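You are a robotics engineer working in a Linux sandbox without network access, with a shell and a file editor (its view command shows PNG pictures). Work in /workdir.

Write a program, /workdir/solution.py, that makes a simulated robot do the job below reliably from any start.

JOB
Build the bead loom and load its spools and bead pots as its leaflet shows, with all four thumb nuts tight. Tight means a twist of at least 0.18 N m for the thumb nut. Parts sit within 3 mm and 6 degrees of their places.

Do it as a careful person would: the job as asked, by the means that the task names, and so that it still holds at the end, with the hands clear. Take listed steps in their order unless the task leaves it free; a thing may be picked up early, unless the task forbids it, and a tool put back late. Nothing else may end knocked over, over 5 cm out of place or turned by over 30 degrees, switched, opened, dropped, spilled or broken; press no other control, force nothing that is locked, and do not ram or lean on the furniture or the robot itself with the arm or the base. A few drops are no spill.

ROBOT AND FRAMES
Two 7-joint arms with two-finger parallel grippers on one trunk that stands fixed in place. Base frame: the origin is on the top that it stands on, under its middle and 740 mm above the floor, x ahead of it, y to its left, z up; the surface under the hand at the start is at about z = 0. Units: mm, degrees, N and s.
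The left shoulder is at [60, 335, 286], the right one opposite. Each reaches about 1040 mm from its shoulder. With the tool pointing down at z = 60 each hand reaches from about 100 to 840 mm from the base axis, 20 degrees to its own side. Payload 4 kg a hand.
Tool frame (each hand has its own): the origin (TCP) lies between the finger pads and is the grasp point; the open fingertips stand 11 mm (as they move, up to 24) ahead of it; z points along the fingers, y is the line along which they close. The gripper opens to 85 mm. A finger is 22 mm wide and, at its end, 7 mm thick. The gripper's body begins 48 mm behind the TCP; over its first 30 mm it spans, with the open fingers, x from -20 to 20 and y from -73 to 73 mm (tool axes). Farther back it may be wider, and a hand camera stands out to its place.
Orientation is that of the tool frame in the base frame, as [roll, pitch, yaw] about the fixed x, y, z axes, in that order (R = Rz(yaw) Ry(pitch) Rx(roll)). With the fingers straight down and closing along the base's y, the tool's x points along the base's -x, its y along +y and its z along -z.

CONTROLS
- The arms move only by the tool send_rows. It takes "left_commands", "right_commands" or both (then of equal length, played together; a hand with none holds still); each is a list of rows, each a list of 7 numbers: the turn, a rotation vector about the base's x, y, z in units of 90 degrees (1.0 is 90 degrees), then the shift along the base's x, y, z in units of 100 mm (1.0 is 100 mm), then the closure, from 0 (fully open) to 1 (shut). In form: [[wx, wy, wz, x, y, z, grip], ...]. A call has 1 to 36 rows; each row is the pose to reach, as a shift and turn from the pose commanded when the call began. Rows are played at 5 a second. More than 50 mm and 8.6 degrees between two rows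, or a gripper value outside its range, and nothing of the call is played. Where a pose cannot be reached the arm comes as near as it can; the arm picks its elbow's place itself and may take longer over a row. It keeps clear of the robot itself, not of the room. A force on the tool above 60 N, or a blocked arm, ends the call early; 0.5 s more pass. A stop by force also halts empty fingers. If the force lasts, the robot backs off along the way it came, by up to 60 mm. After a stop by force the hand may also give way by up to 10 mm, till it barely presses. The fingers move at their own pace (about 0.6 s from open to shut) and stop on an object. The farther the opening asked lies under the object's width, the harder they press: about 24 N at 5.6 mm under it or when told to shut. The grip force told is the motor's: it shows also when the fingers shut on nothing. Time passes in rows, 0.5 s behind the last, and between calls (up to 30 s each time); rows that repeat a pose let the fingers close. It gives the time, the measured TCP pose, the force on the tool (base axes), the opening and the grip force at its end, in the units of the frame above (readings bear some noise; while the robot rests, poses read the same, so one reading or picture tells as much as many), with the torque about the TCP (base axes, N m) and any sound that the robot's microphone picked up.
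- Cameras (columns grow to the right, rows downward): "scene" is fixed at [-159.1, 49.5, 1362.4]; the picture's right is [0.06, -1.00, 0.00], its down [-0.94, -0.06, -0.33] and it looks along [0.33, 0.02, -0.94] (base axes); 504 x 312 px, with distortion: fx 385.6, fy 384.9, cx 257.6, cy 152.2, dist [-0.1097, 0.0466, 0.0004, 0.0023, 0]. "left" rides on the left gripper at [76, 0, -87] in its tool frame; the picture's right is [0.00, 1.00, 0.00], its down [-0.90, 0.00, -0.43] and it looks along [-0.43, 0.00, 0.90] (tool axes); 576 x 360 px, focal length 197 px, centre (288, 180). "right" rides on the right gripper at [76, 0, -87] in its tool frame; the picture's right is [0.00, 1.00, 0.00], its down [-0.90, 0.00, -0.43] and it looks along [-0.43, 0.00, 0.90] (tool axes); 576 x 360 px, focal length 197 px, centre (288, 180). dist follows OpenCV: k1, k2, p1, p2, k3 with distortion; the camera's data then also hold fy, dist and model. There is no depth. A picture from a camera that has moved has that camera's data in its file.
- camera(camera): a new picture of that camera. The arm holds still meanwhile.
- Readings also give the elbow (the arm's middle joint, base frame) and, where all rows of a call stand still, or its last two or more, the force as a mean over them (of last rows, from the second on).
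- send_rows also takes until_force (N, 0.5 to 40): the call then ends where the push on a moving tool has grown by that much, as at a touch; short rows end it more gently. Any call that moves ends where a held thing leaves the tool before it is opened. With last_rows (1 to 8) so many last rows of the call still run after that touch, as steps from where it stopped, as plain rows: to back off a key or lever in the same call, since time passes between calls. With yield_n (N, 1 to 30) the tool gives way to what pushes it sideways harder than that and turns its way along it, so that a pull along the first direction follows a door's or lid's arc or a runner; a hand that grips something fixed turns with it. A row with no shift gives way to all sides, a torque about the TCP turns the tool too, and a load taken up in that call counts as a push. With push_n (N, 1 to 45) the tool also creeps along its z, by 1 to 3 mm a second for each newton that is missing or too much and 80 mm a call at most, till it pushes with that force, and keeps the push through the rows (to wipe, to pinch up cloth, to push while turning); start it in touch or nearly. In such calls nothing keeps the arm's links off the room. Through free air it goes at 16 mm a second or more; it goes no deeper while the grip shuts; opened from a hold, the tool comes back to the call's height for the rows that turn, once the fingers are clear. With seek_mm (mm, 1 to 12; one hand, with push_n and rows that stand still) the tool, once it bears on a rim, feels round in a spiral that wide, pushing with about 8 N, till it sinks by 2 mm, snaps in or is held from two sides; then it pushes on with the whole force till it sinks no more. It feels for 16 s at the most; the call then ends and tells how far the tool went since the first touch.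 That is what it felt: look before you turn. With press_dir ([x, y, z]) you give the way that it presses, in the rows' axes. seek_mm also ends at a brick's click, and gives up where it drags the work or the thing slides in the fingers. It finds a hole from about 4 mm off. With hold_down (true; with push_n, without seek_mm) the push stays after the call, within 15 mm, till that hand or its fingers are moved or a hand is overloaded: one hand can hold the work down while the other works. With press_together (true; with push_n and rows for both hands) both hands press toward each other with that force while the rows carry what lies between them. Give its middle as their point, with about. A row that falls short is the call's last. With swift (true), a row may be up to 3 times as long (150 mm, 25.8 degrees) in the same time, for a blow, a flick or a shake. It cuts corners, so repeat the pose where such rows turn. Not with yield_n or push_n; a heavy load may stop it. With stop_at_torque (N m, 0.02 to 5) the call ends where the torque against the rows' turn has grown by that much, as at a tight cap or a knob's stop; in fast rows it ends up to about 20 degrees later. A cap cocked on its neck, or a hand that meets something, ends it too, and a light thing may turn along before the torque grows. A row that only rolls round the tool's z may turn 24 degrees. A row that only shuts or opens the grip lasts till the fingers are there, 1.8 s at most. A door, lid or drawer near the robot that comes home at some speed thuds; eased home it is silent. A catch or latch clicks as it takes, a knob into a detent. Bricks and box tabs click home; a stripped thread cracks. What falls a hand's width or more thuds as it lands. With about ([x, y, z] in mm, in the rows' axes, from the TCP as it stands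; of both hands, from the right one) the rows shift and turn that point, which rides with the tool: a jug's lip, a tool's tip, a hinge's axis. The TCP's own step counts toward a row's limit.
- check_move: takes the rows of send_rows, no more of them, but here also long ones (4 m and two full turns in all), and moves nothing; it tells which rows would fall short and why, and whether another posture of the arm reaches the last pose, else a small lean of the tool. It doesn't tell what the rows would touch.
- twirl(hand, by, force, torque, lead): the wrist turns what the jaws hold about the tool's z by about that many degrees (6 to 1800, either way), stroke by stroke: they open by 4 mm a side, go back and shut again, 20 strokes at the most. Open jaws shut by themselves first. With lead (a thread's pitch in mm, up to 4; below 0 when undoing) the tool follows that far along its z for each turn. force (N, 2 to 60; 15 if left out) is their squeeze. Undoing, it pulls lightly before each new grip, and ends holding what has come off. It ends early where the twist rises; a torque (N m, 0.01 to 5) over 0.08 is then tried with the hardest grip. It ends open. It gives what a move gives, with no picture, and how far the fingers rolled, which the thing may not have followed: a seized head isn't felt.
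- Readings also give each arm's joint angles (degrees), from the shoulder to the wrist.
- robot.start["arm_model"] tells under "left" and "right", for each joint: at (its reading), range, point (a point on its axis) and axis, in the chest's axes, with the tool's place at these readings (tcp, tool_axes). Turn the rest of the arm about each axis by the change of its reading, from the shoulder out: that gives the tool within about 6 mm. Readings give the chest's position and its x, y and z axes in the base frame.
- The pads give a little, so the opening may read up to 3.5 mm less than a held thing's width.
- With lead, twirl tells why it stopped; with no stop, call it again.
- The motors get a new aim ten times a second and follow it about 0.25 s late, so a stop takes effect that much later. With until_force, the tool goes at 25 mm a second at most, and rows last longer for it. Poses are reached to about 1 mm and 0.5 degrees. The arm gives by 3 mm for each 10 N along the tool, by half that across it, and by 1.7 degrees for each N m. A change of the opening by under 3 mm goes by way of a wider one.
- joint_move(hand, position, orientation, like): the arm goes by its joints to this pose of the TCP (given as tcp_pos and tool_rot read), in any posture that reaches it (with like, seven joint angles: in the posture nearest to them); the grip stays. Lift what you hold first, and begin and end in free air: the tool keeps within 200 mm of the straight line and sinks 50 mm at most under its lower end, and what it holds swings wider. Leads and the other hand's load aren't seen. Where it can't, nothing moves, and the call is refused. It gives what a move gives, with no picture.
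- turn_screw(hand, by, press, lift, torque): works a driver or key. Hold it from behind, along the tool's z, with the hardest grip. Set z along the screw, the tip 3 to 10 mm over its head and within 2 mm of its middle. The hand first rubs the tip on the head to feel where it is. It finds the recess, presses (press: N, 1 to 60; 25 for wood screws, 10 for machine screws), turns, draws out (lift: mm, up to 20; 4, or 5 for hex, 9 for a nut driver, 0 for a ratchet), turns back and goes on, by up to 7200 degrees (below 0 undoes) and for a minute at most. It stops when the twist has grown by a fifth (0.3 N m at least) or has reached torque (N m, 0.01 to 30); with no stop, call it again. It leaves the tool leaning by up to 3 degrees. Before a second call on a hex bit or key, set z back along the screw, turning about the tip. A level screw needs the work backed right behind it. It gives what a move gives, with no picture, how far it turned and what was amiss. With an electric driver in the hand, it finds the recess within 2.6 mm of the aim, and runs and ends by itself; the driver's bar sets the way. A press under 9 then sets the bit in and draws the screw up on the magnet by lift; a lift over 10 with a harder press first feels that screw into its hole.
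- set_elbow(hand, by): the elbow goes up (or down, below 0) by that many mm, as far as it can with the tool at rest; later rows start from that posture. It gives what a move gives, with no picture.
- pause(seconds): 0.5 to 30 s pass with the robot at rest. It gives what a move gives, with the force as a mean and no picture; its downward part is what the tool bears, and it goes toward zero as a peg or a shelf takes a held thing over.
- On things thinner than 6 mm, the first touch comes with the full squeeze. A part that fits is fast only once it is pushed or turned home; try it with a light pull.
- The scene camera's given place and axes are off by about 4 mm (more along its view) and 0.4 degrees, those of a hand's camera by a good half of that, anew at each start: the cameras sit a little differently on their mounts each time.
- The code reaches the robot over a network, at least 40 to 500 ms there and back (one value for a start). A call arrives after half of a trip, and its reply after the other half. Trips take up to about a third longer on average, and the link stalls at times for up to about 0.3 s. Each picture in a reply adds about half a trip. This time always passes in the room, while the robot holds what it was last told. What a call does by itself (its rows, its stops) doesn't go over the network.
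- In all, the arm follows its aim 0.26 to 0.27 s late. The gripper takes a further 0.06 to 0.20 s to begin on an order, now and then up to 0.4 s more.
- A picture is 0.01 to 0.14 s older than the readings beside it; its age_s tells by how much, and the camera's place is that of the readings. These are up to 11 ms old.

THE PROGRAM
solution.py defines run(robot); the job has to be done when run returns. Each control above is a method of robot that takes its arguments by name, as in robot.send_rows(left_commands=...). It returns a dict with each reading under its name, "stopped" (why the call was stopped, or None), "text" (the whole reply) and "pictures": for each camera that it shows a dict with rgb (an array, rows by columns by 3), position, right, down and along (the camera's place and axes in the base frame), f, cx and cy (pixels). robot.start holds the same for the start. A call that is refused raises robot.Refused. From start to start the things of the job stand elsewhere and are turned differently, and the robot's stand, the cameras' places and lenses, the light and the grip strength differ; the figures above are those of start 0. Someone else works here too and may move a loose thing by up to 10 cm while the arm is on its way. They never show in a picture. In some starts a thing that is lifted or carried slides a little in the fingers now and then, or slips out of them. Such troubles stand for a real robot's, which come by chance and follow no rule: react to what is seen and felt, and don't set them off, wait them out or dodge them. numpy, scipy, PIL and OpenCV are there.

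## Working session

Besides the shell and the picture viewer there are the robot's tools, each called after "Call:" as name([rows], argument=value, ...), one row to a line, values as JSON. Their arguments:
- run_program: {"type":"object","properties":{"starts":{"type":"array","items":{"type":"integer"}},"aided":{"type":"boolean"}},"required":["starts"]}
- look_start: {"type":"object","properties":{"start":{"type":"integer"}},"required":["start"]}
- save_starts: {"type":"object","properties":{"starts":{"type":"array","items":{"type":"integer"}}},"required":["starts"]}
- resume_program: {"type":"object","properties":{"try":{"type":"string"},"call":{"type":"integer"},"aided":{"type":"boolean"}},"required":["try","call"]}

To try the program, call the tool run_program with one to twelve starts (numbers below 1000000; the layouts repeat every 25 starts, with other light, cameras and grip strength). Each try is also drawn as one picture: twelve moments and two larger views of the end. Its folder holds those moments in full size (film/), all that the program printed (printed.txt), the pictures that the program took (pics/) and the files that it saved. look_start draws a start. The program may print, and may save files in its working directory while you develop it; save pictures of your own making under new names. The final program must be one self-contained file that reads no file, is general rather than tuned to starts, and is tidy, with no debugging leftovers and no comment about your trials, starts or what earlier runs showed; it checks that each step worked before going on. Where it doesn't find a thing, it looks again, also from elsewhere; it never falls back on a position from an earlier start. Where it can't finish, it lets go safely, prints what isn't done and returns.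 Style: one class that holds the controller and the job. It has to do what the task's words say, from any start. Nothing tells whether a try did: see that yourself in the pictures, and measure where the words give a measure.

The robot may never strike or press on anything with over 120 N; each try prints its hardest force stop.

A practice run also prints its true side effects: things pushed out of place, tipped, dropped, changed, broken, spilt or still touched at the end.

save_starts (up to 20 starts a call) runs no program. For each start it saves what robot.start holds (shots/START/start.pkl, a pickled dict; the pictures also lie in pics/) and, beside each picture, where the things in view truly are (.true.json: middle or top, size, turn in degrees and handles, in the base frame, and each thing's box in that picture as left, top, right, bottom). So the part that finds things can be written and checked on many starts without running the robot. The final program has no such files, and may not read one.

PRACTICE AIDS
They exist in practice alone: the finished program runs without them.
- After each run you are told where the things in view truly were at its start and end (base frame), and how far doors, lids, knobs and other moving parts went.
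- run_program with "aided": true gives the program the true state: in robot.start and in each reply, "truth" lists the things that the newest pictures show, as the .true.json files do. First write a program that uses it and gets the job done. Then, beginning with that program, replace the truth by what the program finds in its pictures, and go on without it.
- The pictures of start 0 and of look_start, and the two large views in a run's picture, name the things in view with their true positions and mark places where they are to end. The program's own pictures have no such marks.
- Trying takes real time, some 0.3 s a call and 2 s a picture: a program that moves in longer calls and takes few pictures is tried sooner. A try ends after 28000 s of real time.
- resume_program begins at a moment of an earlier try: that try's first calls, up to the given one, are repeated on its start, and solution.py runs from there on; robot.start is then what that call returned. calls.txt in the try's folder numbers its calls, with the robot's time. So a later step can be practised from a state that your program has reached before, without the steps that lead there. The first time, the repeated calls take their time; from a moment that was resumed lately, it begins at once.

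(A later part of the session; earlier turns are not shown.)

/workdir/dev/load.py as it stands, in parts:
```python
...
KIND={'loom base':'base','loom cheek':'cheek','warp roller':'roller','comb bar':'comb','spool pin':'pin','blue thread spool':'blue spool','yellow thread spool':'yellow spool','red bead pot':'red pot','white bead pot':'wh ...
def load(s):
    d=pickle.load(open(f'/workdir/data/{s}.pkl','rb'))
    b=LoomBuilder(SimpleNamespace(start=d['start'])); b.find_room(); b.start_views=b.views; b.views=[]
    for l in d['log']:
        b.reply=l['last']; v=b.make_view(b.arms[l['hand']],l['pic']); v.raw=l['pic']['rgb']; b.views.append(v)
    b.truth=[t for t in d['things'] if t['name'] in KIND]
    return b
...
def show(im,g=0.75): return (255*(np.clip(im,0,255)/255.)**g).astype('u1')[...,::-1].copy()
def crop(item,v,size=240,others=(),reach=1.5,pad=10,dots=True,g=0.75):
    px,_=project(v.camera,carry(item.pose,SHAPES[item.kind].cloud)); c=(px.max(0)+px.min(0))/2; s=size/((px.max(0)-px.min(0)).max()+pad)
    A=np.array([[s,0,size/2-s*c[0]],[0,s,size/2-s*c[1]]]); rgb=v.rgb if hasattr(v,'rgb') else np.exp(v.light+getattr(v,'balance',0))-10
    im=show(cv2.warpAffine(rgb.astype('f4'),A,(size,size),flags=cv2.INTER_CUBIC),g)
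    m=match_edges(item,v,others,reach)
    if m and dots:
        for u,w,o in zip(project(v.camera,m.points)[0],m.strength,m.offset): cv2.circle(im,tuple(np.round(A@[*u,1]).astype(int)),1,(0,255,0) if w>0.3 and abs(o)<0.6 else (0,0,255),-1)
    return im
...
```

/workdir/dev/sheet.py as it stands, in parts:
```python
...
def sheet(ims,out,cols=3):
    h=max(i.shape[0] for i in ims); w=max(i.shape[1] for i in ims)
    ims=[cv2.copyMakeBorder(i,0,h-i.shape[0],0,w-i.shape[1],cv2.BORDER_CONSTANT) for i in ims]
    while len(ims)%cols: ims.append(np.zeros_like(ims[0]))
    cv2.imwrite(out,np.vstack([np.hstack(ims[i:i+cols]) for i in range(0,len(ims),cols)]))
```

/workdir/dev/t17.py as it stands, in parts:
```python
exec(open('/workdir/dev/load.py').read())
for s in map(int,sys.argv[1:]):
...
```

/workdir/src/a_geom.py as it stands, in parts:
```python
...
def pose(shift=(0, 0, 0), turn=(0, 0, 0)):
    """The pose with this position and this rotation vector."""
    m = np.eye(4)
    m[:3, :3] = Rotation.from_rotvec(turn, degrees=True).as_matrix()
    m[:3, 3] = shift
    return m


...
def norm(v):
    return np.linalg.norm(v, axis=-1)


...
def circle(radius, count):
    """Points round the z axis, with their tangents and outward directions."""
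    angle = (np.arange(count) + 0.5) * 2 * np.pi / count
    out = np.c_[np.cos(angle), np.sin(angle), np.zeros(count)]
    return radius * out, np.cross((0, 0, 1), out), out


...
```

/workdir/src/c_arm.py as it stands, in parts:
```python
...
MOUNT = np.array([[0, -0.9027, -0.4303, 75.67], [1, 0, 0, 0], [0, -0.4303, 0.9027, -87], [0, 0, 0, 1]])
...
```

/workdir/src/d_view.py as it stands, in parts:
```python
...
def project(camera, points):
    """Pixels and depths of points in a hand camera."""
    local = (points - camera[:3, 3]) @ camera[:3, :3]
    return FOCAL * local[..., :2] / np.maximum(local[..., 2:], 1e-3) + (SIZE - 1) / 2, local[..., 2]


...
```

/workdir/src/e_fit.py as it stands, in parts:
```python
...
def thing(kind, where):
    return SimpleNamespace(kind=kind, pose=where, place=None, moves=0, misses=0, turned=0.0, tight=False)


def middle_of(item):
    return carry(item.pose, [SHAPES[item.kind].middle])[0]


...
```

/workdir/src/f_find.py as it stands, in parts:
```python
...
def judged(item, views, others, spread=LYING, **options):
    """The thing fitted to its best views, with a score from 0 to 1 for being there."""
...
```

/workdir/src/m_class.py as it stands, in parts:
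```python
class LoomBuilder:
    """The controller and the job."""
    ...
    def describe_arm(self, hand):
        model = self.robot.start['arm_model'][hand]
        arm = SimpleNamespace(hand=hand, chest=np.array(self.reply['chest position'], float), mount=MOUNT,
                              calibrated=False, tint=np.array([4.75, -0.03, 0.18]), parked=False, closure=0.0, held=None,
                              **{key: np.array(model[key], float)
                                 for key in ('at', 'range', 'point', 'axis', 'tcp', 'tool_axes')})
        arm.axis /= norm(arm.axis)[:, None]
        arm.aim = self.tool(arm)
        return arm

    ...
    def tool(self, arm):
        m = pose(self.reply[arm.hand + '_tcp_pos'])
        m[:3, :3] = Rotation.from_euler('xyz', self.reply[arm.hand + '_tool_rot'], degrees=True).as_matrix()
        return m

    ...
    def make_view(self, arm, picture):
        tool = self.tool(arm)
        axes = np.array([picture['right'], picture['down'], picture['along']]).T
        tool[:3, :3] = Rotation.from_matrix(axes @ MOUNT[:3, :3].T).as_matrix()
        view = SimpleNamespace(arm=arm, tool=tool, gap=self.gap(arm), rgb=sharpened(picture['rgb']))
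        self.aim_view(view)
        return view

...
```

View /workdir/runs/020_start6/film.png

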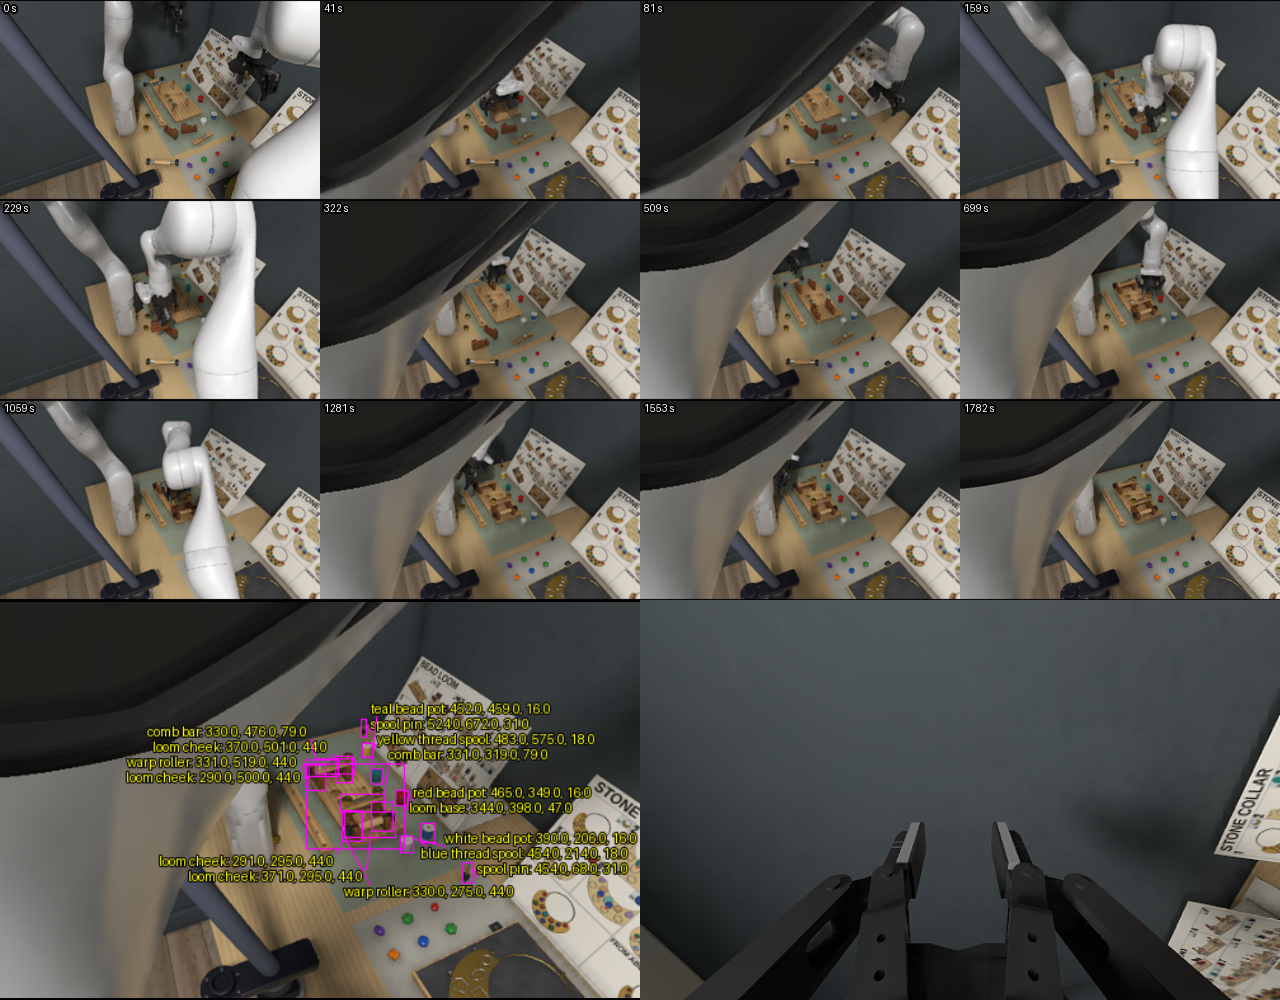

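```bash
cd /workdir && cat > dev/rl.py <<'EOF'
exec(open('/workdir/dev/load.py').read())
def run_log(name):
    d=pickle.load(open(glob.glob(f'/workdir/runs/{name}/log.pkl')[0],'rb')); log=d['log']
    st=dict(log[0]['last'],arm_model=d['arm_model'])
    b=LoomBuilder(SimpleNamespace(start=st)); b.log=log; b.final=d['things']
    return b
def view_of(b,n):
    l=b.log[n]; a=b.arms[l['hand']]; a.mount=l['mount']; a.tint=l['tint']; a.calibrated=not np.allclose(a.mount,MOUNT); b.corner=l['corner']; b.reply=l['last']
    p=dict(l['pic']); p['rgb']=cv2.imdecode(p['rgb'],1); v=b.make_view(a,p); v.raw=p['rgb']; v.n=n; v.why=l['why']; v.truth=l['truth']; v.things=[]; v.held=None
    for t in l['things']:
        i=thing(t['kind'],t['pose']); i.grip=t['grip']; i.seated=t['seated']; v.things.append(i)
        if t['held']: v.held=i; i.pose=v.tool@i.grip
    return v
def truth_of(v,item):
    c=[t for t in v.truth or [] if KIND.get(t['name'])==item.kind]
    return min(c,key=lambda t:norm(np.array(t['centre'])-middle_of(item))) if c else None
def label(im,s):
    cv2.putText(im,s,(3,12),0,0.42,(0,255,255),1); return im
EOF
cat > dev/u1.py <<'EOF'
exec(open('/workdir/dev/rl.py').read())
b=run_log('020_start6')
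v=view_of(b,21); print(v.truth[0])
for name in ('020_start6','020_start5'):
  b=run_log(name)
  for n,l in enumerate(b.log):
    if any(t['held'] for t in l['things']):
        v=view_of(b,n); t=truth_of(v,v.held)
        print(name,n,v.why,v.held.kind,v.arm.hand,None if t is None else ((np.array(t['centre'])-middle_of(v.held))@v.tool[:3,:3]).round(1), t and t['yaw'])
EOF
python3 dev/u1.py; cat dev/sheet.py
```

```text
{'name': 'loom base', 'centre': [343.0, 404.0, 47.0], 'size': [290.0, 140.0, 94.0], 'yaw': -89.0, 'tilt': 0, 'foot_top_z': [0.0, 94.0]}
020_start6 20 seat_part cheek right [ 0.2 -0.4 15.1] -89.0
020_start6 21 insert cheek right [ 0.1  0.  15.1] -89.0
020_start6 22 insert cheek right [-1.1 -0.1 14.9] -90.0
020_start6 23 insert cheek right [-0.1 -0.3 14.3] -90.0
020_start6 24 insert cheek right [ 1.2 -0.   9.9] -90.0
020_start6 33 seat_part cheek left [-0.1  0.6 -0.7] 90.0
020_start6 34 insert cheek left [ 0.  -0.1 -0.6] 90.0
020_start6 37 seat_part cheek right [0.1 0.5 0.3] -90.0
020_start6 38 insert cheek right [ 0.6 -0.  -0.8] -90.0
020_start6 41 seat_part cheek right [ 0.2 -0.1 -0.1] -90.0
020_start6 42 insert cheek right [-0.  -0.3 -0.6] -90.0
020_start6 45 seat_part cheek left [-0.6  0.9  0.1] 90.0
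020_start6 46 insert cheek left [-0.3  0.  -0. ] 90.0
020_start6 49 seat_part roller left [ 0.3 -0.2  0.2] -90.0
020_start6 50 insert roller left [-0.3 -0.4 -0.5] -90.0
020_start6 53 seat_part roller left [ 0.5 -0.   0.3] 90.0
020_start6 54 insert roller left [ 0.1  0.3 -0.5] 90.0
020_start6 57 seat_part comb left [-0.7 -0.3 -0.3] 90.0
020_start6 58 insert comb left [-0.2  0.2 -0.3] 90.0
020_start6 61 seat_part comb left [-0.2  0.2 -0.4] -90.0
020_start6 62 insert comb left [-0.6  0.1 -0. ] -90.0
020_start6 65 seat_part nut left None None
020_start6 66 insert nut left None None
020_start6 72 seat_part nut right None None
020_start6 73 insert nut right None None
020_start6 74 insert nut right None None
020_start6 85 seat_part nut left None None
020_start6 86 insert nut left None None
020_start5 24 seat_part cheek right [0.4 0.  0.3] -97.0
020_start5 25 insert cheek right [-0.6 -0.1 -0.2] -97.0
020_start5 28 seat_part cheek left [-0.8  0.5 -0.1] 83.0
020_start5 29 insert cheek left [-0.1  0.  -0.3] 83.0
020_start5 32 seat_part cheek left [ 0.  -0.3 -0.4] 83.0
020_start5 33 insert cheek left [ 0.4  0.6 -0.4] 83.0
020_start5 36 seat_part cheek left [0.8 0.6 1.5] -97.0
020_start5 37 insert cheek left [1.  0.5 0.9] -97.0
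020_start5 38 insert cheek left [2.9 0.4 0.3] -97.0
020_start5 41 seat_part roller left [-0.1  0.3  0.5] -97.0
020_start5 42 insert roller left [-0.1 -0.5 -0.5] -97.0
020_start5 45 seat_part roller left [0.6 0.3 0.7] -97.0
020_start5 46 insert roller left [ 0.2 -0.5 -0.3] -97.0
020_start5 49 seat_part comb left [-0.3  0.6  0.3] -97.0
020_start5 50 insert comb left [ 0.5 -0.5 -0.3] -97.0
020_start5 53 seat_part comb left [ 0.  -0.1  0.1] -97.0
020_start5 54 insert comb left [-0.2 -0.2  0.3] -97.0
020_start5 57 seat_part nut left None None
020_start5 58 insert nut left None None
020_start5 59 insert nut left None None
020_start5 65 seat_part nut left None None
020_start5 66 insert nut left None None
020_start5 67 insert nut left None None
020_start5 73 seat_part nut left [235.4 102.1  72.2] 8.0
020_start5 74 insert nut left [229.6 100.6  45.5] 8.0
020_start5 85 seat_part nut right None None
020_start5 86 insert nut right None None
import pickle,cv2,numpy as np,sys
def sheet(ims,out,cols=3):
    h=max(i.shape[0] for i in ims); w=max(i.shape[1] for i in ims)
    ims=[cv2.copyMakeBorder(i,0,h-i.shape[0],0,w-i.shape[1],cv2.BORDER_CONSTANT) for i in ims]
    while len(ims)%cols: ims.append(np.zeros_like(ims[0]))
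    cv2.imwrite(out,np.vstack([np.hstack(ims[i:i+cols]) for i in range(0,len(ims),cols)]))
```

```bash
cd /workdir && cat > dev/u2.py <<'EOF'
exec(open('/workdir/dev/rl.py').read())
ims=[]
for name,ns in (('020_start6',(20,21,33,34,61,62,65,66,72,73,85,86)),('020_start5',(36,37,57,58,65,66,41,42))):
  b=run_log(name)
  for n in ns:
        v=view_of(b,n); ims.append(label(crop(v.held,v,size=300,pad=40,g=0.55),f'{name[-1]}:{n}'))
sheet(ims,'v/a.png',5)
EOF
python3 dev/u2.py
```

```text
(no output)
```

View /workdir/v/a.png

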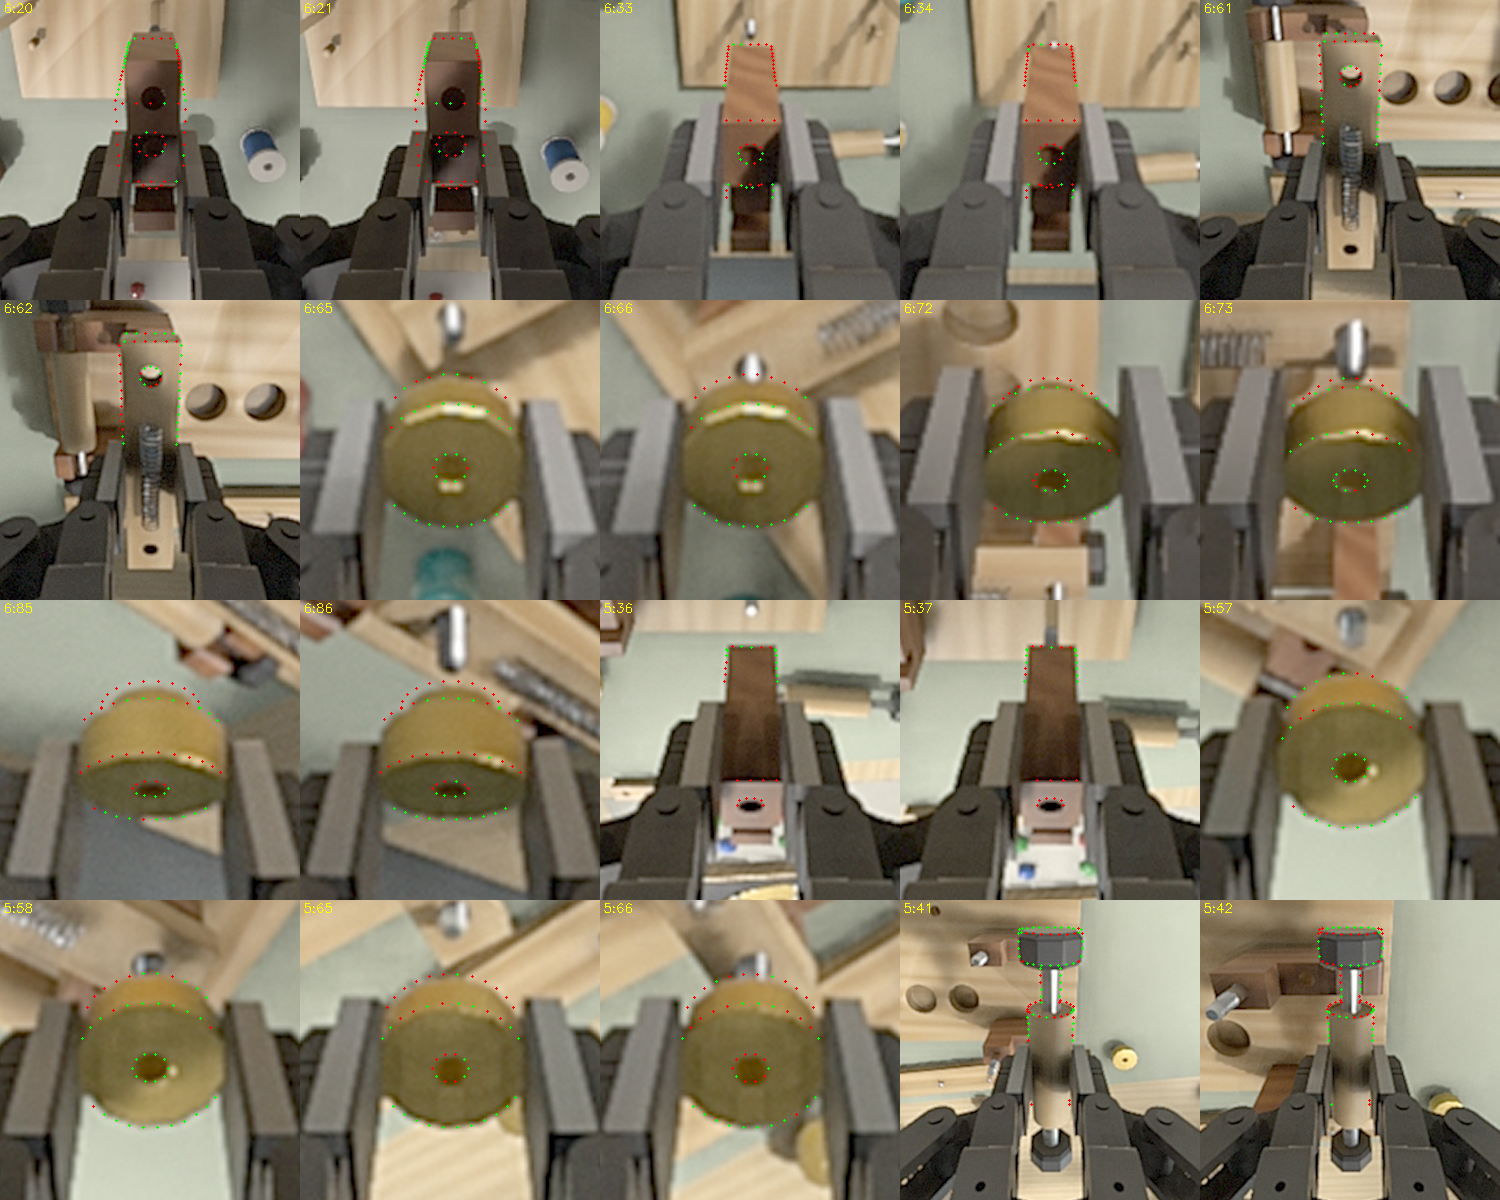

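```bash
cd /workdir && for d in runs/*/; do s=$(stat -c %Y $d/solution.py 2>/dev/null); e=$(stat -c %Y $d/printed.txt 2>/dev/null); f=$(stat -c %Y $d); echo "$d $(date -d @$s +%T) $((e-s)) $((f-s)) $(tail -1 $d/calls.txt)"; done; nproc; ps aux --sort=-%cpu | head -5 | cut -c1-150
```

```text
runs/003_start1/  0 1797966425 
runs/004_start0/ 19:08:10 33 51 48 72.8 s send_rows
runs/005_start1/ 19:17:43 203 217 170 533.7 s camera
runs/006_start1/ 19:30:38 103 114 70 159.1 s joint_move
runs/007_start1/ 19:39:09 83 93 83 165.3 s check_move
runs/008_start1/ 19:41:22 47 61 108 227.1 s camera
runs/009_start1/ 19:43:16 218 229 108 418.6 s camera
runs/010_start1/ 19:52:57 83 109 132 262.8 s send_rows
runs/011_start1/ 19:58:30 51 59 121 241.7 s camera
runs/012_start1/ 20:00:19 34 42 104 214.3 s camera
runs/013_start1/ 20:01:41 8 36 22 67.2 s camera
runs/014_start1/ 20:02:57 0 32 21 64.7 s camera
runs/015_start0/ 20:56:38 102 108 41 141.4 s joint_move
runs/015_start1/ 20:56:38 273 278 31 150.7 s camera
runs/016_start25/ 21:53:34 60 67 35 89.5 s camera
runs/016_start26/ 21:53:08 75 81 36 94.0 s camera
runs/016_start27/ 21:53:32 53 59 32 71.5 s camera
runs/016_start28/ 21:53:10 78 85 41 104.0 s camera
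runs/016_start29/ 21:53:09 59 66 36 67.0 s joint_move
runs/016_start30/ 21:53:09 67 73 39 83.2 s camera
runs/016_start31/ 21:53:54 47 52 33 64.8 s camera
runs/016_start32/ 21:53:56 57 63 39 91.9 s camera
runs/016_start33/ 21:53:31 72 78 44 106.2 s camera
runs/016_start34/ 21:53:55 52 58 32 80.4 s camera
runs/016_start35/ 21:53:34 74 81 41 116.8 s camera
runs/016_start36/ 21:53:58 57 63 43 87.5 s camera
runs/017_start37/ 21:55:49 72 79 44 96.7 s camera
runs/017_start38/ 21:56:11 58 64 34 79.4 s camera
runs/017_start39/ 21:56:11 65 71 37 94.4 s camera
runs/017_start40/ 21:55:26 60 67 37 69.1 s camera
runs/017_start41/ 21:55:46 60 66 32 77.5 s camera
runs/017_start42/ 21:56:08 70 76 43 99.5 s camera
runs/017_start43/ 21:55:49 61 68 32 82.7 s camera
runs/017_start44/ 21:55:27 58 65 35 69.8 s camera
runs/017_start45/ 21:55:47 54 61 33 64.8 s camera
runs/017_start46/ 21:55:28 65 72 39 78.5 s camera
runs/017_start47/ 21:55:27 75 82 40 100.4 s camera
runs/017_start48/ 21:56:09 64 70 36 87.3 s camera
runs/018_start49/ 21:57:38 56 63 38 86.5 s camera
runs/019_start3/ 23:30:51 96 105 57 169.1 s send_rows
runs/020_start5/ 23:59:56 2655 2727 689 1860.5 s joint_move
runs/020_start6/ 23:59:54 2451 2529 601 1781.6 s joint_move
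2
USER       PID %CPU %MEM    VSZ   RSS TTY      STAT START   TIME COMMAND
agent     5048  6.9  0.0   5764  3008 ?        S    00:48   0:00 bash /dev/fd/3
root         1  0.2  0.3  65716 13548 ?        S<Ll Dec22   0:52 /process_api --firecracker-init --addr 0.0.0.0:2024 --max-ws-buffer-size 32768 --bloc
root      2881  0.2  0.0      0     0 ?        I    Dec22   0:26 [kdamond.0]date: invalid date ‘@’
tail: cannot open 'runs/003_start1//calls.txt' for reading: No such file or directory
```

```bash
cd /workdir && cat > dev/u3.py <<'EOF'
exec(open('/workdir/dev/rl.py').read())
def scan(item,v,grip):
    down=-v.tool[2,:3]*(1,0,1); down/=norm(down); axes=v.tool[:3,:3]@np.c_[np.cross(Y,down),Y,down]
    out=[]
    for slid in range(0,25,3):
        st=thing(item.kind,v.tool@pose(slid*down)@grip)
        f=judged(st,[v],[],np.array([.4,.4,.4 if slid==0 else 1.5,.4,.5 if slid==0 else 2,.4]),reaches=(3,2,1.5),axes=axes)
        d=(middle_of(f)-middle_of(thing(item.kind,v.tool@grip)))@axes
        out.append((f.support,f.colour,d,f.seen))
    return out,down
for name in ('020_start6','020_start5'):
  b=run_log(name); first={}
  for n,l in enumerate(b.log):
    if any(t['held'] for t in l['things']) and l['why']=='seat_part':
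        v=view_of(b,n); it=v.held
        out,down=scan(it,v,it.grip)
        s=f"{name[-1]}:{n} {it.kind:6} n{out[0][3]} c{out[0][1]:.2f} "+' '.join(f'{o[0]:.2f}' for o in out)+f' d0 {out[0][2].round(1)}'
        for fake in (5,13):
            out,_=scan(it,v,pose(-fake*down)@it.grip); k=np.argmax([o[0] for o in out])
            s+=f' | {fake}: {out[0][0]:.2f}>{out[k][0]:.2f} {out[k][2].round(1)}'
        print(s)
EOF
python3 dev/u3.py
```

```text
6:20 cheek  n73 c0.45 0.40 0.42 0.44 0.41 0.42 0.55 0.55 0.58 0.52 d0 [-0.1  0.1 -0.1] | 5: 0.37>0.58 [ 0.1  0.1 21.5] | 13: 0.36>0.44 [ 0.   0.1 12.1]
6:33 cheek  n55 c0.71 0.65 0.50 0.51 0.46 0.46 0.41 0.40 0.39 0.40 d0 [-0.2  0.3 -0.1] | 5: 0.48>0.66 [-0.1  0.2  5.5] | 13: 0.53>0.67 [ 0.   0.2 12.1]
6:37 cheek  n74 c0.49 0.91 0.56 0.42 0.45 0.50 0.42 0.46 0.37 0.40 d0 [-0.1  0.2 -0. ] | 5: 0.59>0.92 [-0.2  0.2  5.2] | 13: 0.48>0.91 [-0.2  0.2 13.5]
6:41 cheek  n67 c0.79 0.67 0.63 0.45 0.37 0.40 0.38 0.40 0.27 0.28 d0 [-0.2  0.2 -0.1] | 5: 0.50>0.74 [-0.   0.2  3.9] | 13: 0.40>0.78 [-0.   0.2 12.2]
6:45 cheek  n61 c0.70 0.72 0.48 0.54 0.51 0.44 0.43 0.43 0.43 0.38 d0 [-0.1  0.3 -0.1] | 5: 0.54>0.68 [-0.   0.3  5.5] | 13: 0.52>0.69 [ 0.   0.2 12.5]
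6:49 roller n82 c0.71 0.60 0.51 0.47 0.43 0.35 0.29 0.25 0.26 0.29 d0 [-0.1  0.1 -0. ] | 5: 0.41>0.57 [0.  0.  3.3] | 13: 0.32>0.60 [-0.   0.1 12. ]
6:53 roller n81 c0.67 0.59 0.55 0.53 0.49 0.51 0.46 0.28 0.29 0.31 d0 [0.1 0.2 0. ] | 5: 0.45>0.57 [0.2 0.3 3.6] | 13: 0.43>0.60 [ 0.1  0.3 12.4]
6:57 comb   n48 c0.62 0.63 0.50 0.54 0.57 0.48 0.33 0.27 0.29 0.28 d0 [-0.1  0.3 -0. ] | 5: 0.44>0.66 [-0.   0.2  3.1] | 13: 0.35>0.66 [-0.1  0.2 11.8]
6:61 comb   n48 c0.58 0.58 0.60 0.58 0.36 0.33 0.27 0.29 0.27 0.29 d0 [-0.1  0.  -0. ] | 5: 0.31>0.63 [0.  0.  9.1] | 13: 0.29>0.61 [ 0.   0.  17.8]
6:65 nut    n39 c0.82 0.79 0.40 0.33 0.38 0.35 0.32 0.33 0.24 0.26 d0 [-0.1  0.1 -0. ] | 5: 0.43>0.80 [-0.1  0.1  5.1] | 13: 0.46>0.79 [ 0.1  0.1 12.7]
6:72 nut    n48 c0.65 0.65 0.20 0.21 0.26 0.27 0.24 0.21 0.24 0.23 d0 [0. 0. 0.] | 5: 0.19>0.65 [-0.   0.   5.3] | 13: 0.35>0.65 [ 0.   0.  12.9]
6:85 nut    n56 c0.58 0.49 0.26 0.24 0.28 0.23 0.17 0.20 0.21 0.18 d0 [-0.1 -0.  -0.1] | 5: 0.22>0.42 [-0.  -0.   5.4] | 13: 0.27>0.58 [ 0.  -0.  12.7]
5:24 cheek  n51 c0.51 0.89 0.58 0.41 0.46 0.46 0.38 0.35 0.40 0.39 d0 [-0.1  0.1 -0.1] | 5: 0.55>0.89 [0.1 0.1 4.1] | 13: 0.46>0.91 [ 0.   0.1 12.4]
5:28 cheek  n88 c0.43 0.68 0.53 0.55 0.57 0.45 0.41 0.39 0.46 0.45 d0 [-0.4  0.  -0.1] | 5: 0.41>0.69 [-0.4  0.1  4.6] | 13: 0.37>0.68 [-0.2  0.  12.1]
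5:32 cheek  n66 c0.42 0.55 0.57 0.48 0.42 0.40 0.40 0.41 0.36 0.36 d0 [-0.1 -0.  -0. ] | 5: 0.49>0.57 [-0.1  0.   5.8] | 13: 0.39>0.58 [-0.   0.1 14.9]
5:36 cheek  n30 c0.60 0.64 0.61 0.49 0.49 0.40 0.47 0.45 0.42 0.44 d0 [-0.1  0.  -0.1] | 5: 0.51>0.88 [-0.   0.1  3.1] | 13: 0.61>0.70 [-0.   0.  12.1]
5:41 roller n81 c0.76 0.58 0.54 0.43 0.39 0.33 0.27 0.25 0.26 0.26 d0 [-0.1 -0.  -0. ] | 5: 0.42>0.70 [0.1 0.  3. ] | 13: 0.31>0.67 [ 0.  -0.  11.7]
5:45 roller n80 c0.68 0.61 0.50 0.52 0.54 0.45 0.33 0.32 0.30 0.31 d0 [0.1 0.2 0. ] | 5: 0.45>0.61 [0.2 0.2 3.4] | 13: 0.41>0.62 [ 0.1  0.2 12. ]
5:49 comb   n49 c0.66 0.75 0.52 0.63 0.50 0.45 0.39 0.33 0.29 0.28 d0 [-0.1  0.1 -0. ] | 5: 0.43>0.78 [-0.2  0.1  5.3] | 13: 0.22>0.79 [-0.   0.1 12. ]
5:53 comb   n69 c0.72 0.62 0.63 0.71 0.55 0.41 0.36 0.26 0.27 0.29 d0 [-0. -0. -0.] | 5: 0.46>0.70 [0.1 0.1 9.3] | 13: 0.34>0.71 [ 0.1  0.1 18.3]
5:57 nut    n43 c0.78 0.76 0.27 0.26 0.36 0.29 0.30 0.29 0.20 0.26 d0 [-0.   0.1  0. ] | 5: 0.21>0.80 [-0.1  0.1  5.3] | 13: 0.31>0.80 [-0.2  0.1 13.5]
5:65 nut    n45 c0.79 0.56 0.40 0.37 0.42 0.28 0.23 0.22 0.17 0.22 d0 [-0.1  0.  -0.1] | 5: 0.25>0.58 [ 0.  -0.   3.5] | 13: 0.32>0.63 [-0.   0.  12.1]
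5:73 nut    n52 c0.68 0.56 0.18 0.26 0.35 0.20 0.21 0.20 0.27 0.25 d0 [ 0.1 -0.   0.1] | 5: 0.11>0.60 [-0.  -0.   5.4] | 13: 0.45>0.58 [-0.1 -0.  13.5]
5:85 nut    n51 c0.57 0.63 0.18 0.25 0.34 0.35 0.18 0.32 0.36 0.28 d0 [-0. -0.  0.] | 5: 0.16>0.63 [-0.   0.   5.2] | 13: 0.31>0.67 [ 0.  -0.  12.7]
```

```bash
cd /workdir && cat > dev/u4.py <<'EOF'
exec(open('/workdir/dev/rl.py').read())
b=run_log('020_start6')
nut=[thing(t['kind'],t['pose']) for t in b.final if t['kind']=='nut' and not t['seated']][0]
ims=[]
for n in (91,92,93,94,131,132,133,134):
    v=view_of(b,n); ims.append(label(crop(nut,v,size=300,pad=60),str(n))); print(n,[(t['centre'],t['tilt']) for t in v.truth if t['name']=='thumb nut'])
for n in (91,92,133): ims.append(cv2.resize(show(view_of(b,n).rgb),(480,300))[:,90:390])
sheet(ims,'v/a.png',4)
print([(t['kind'],t['pose'][:3,3].round()) for t in b.final if t['kind'] in('rack','base')])
EOF
python3 dev/u4.py
```

```text
91 []
92 []
93 []
94 []
131 []
132 []
133 []
134 []
[('base', array([345., 398.,  -0.])), ('rack', array([217., 405.,  -0.]))]
```

View /workdir/v/a.png

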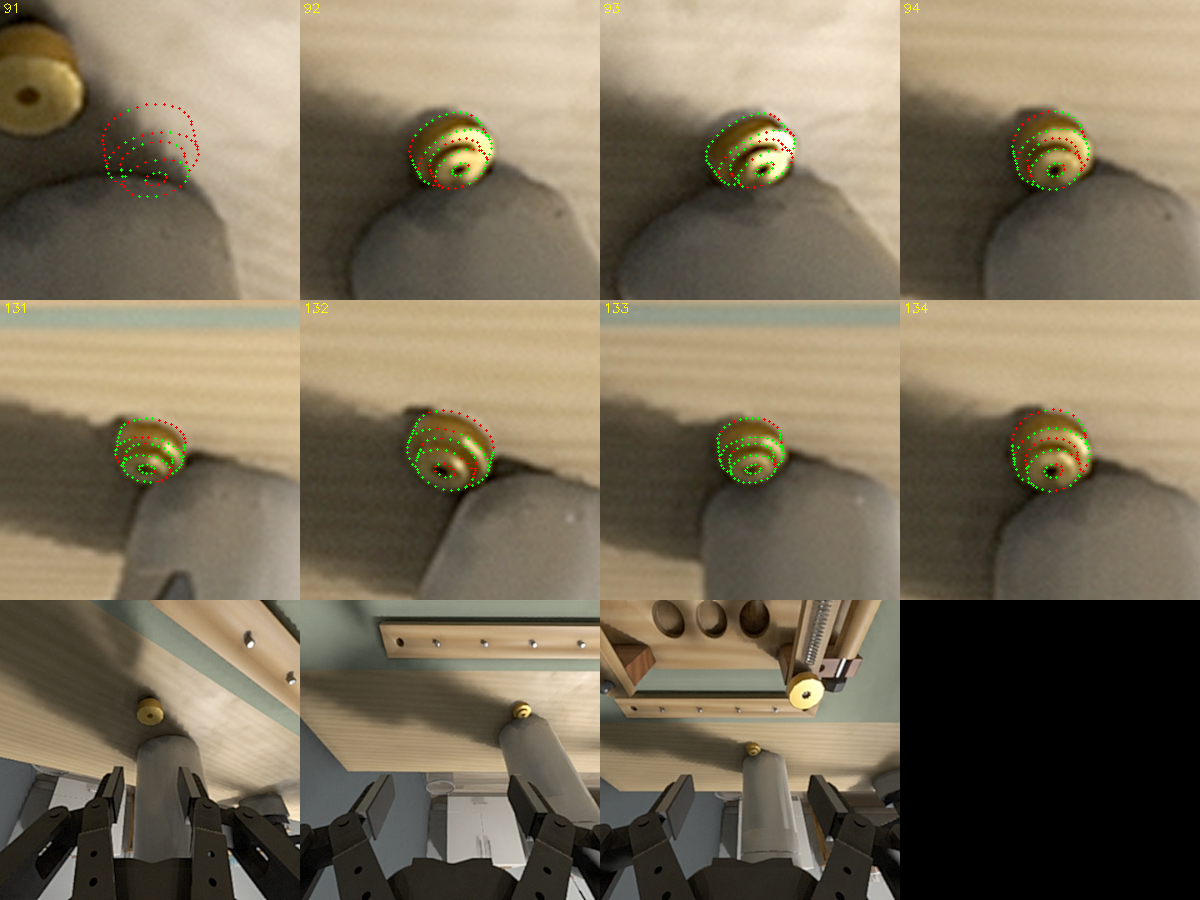

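```bash
cd /workdir && cat > dev/u5.py <<'EOF'
exec(open('/workdir/dev/rl.py').read())
b=run_log('020_start6'); a=b.arms['left']; c=a.chest+a.point[0]; print(c, b.arms['right'].chest+b.arms['right'].point[0])
ims=[]
for n in (91,92,94,131,133,134):
    v=view_of(b,n); px=project(v.camera,np.array([[c[0]+20,c[1],30]]))[0][0]; s=4.0
    A=np.array([[s,0,240-s*px[0]],[0,s,200-s*px[1]]]); im=show(cv2.warpAffine(v.rgb,A,(480,480),flags=cv2.INTER_CUBIC),0.6)
    for r,col in ((46,(0,255,0)),(50,(0,0,255))):
        for z in (0,40,80,120):
            P=circle(r,72)[0]+(c[0],c[1],z); out=circle(r,72)[2]; keep=((v.camera[:3,3]-P)*out).sum(1)>0
            if z: keep=np.abs(((v.camera[:3,3]-P)*out).sum(1))<12
            for u in project(v.camera,P[keep])[0]: cv2.circle(im,tuple(np.round(A@[*u,1]).astype(int)),1,col,-1)
    ims.append(label(im,str(n)))
sheet(ims,'v/a.png',3)
EOF
python3 dev/u5.py
```

```text
[ 60.  330.  157.6] [  60.  -330.   157.6]
```

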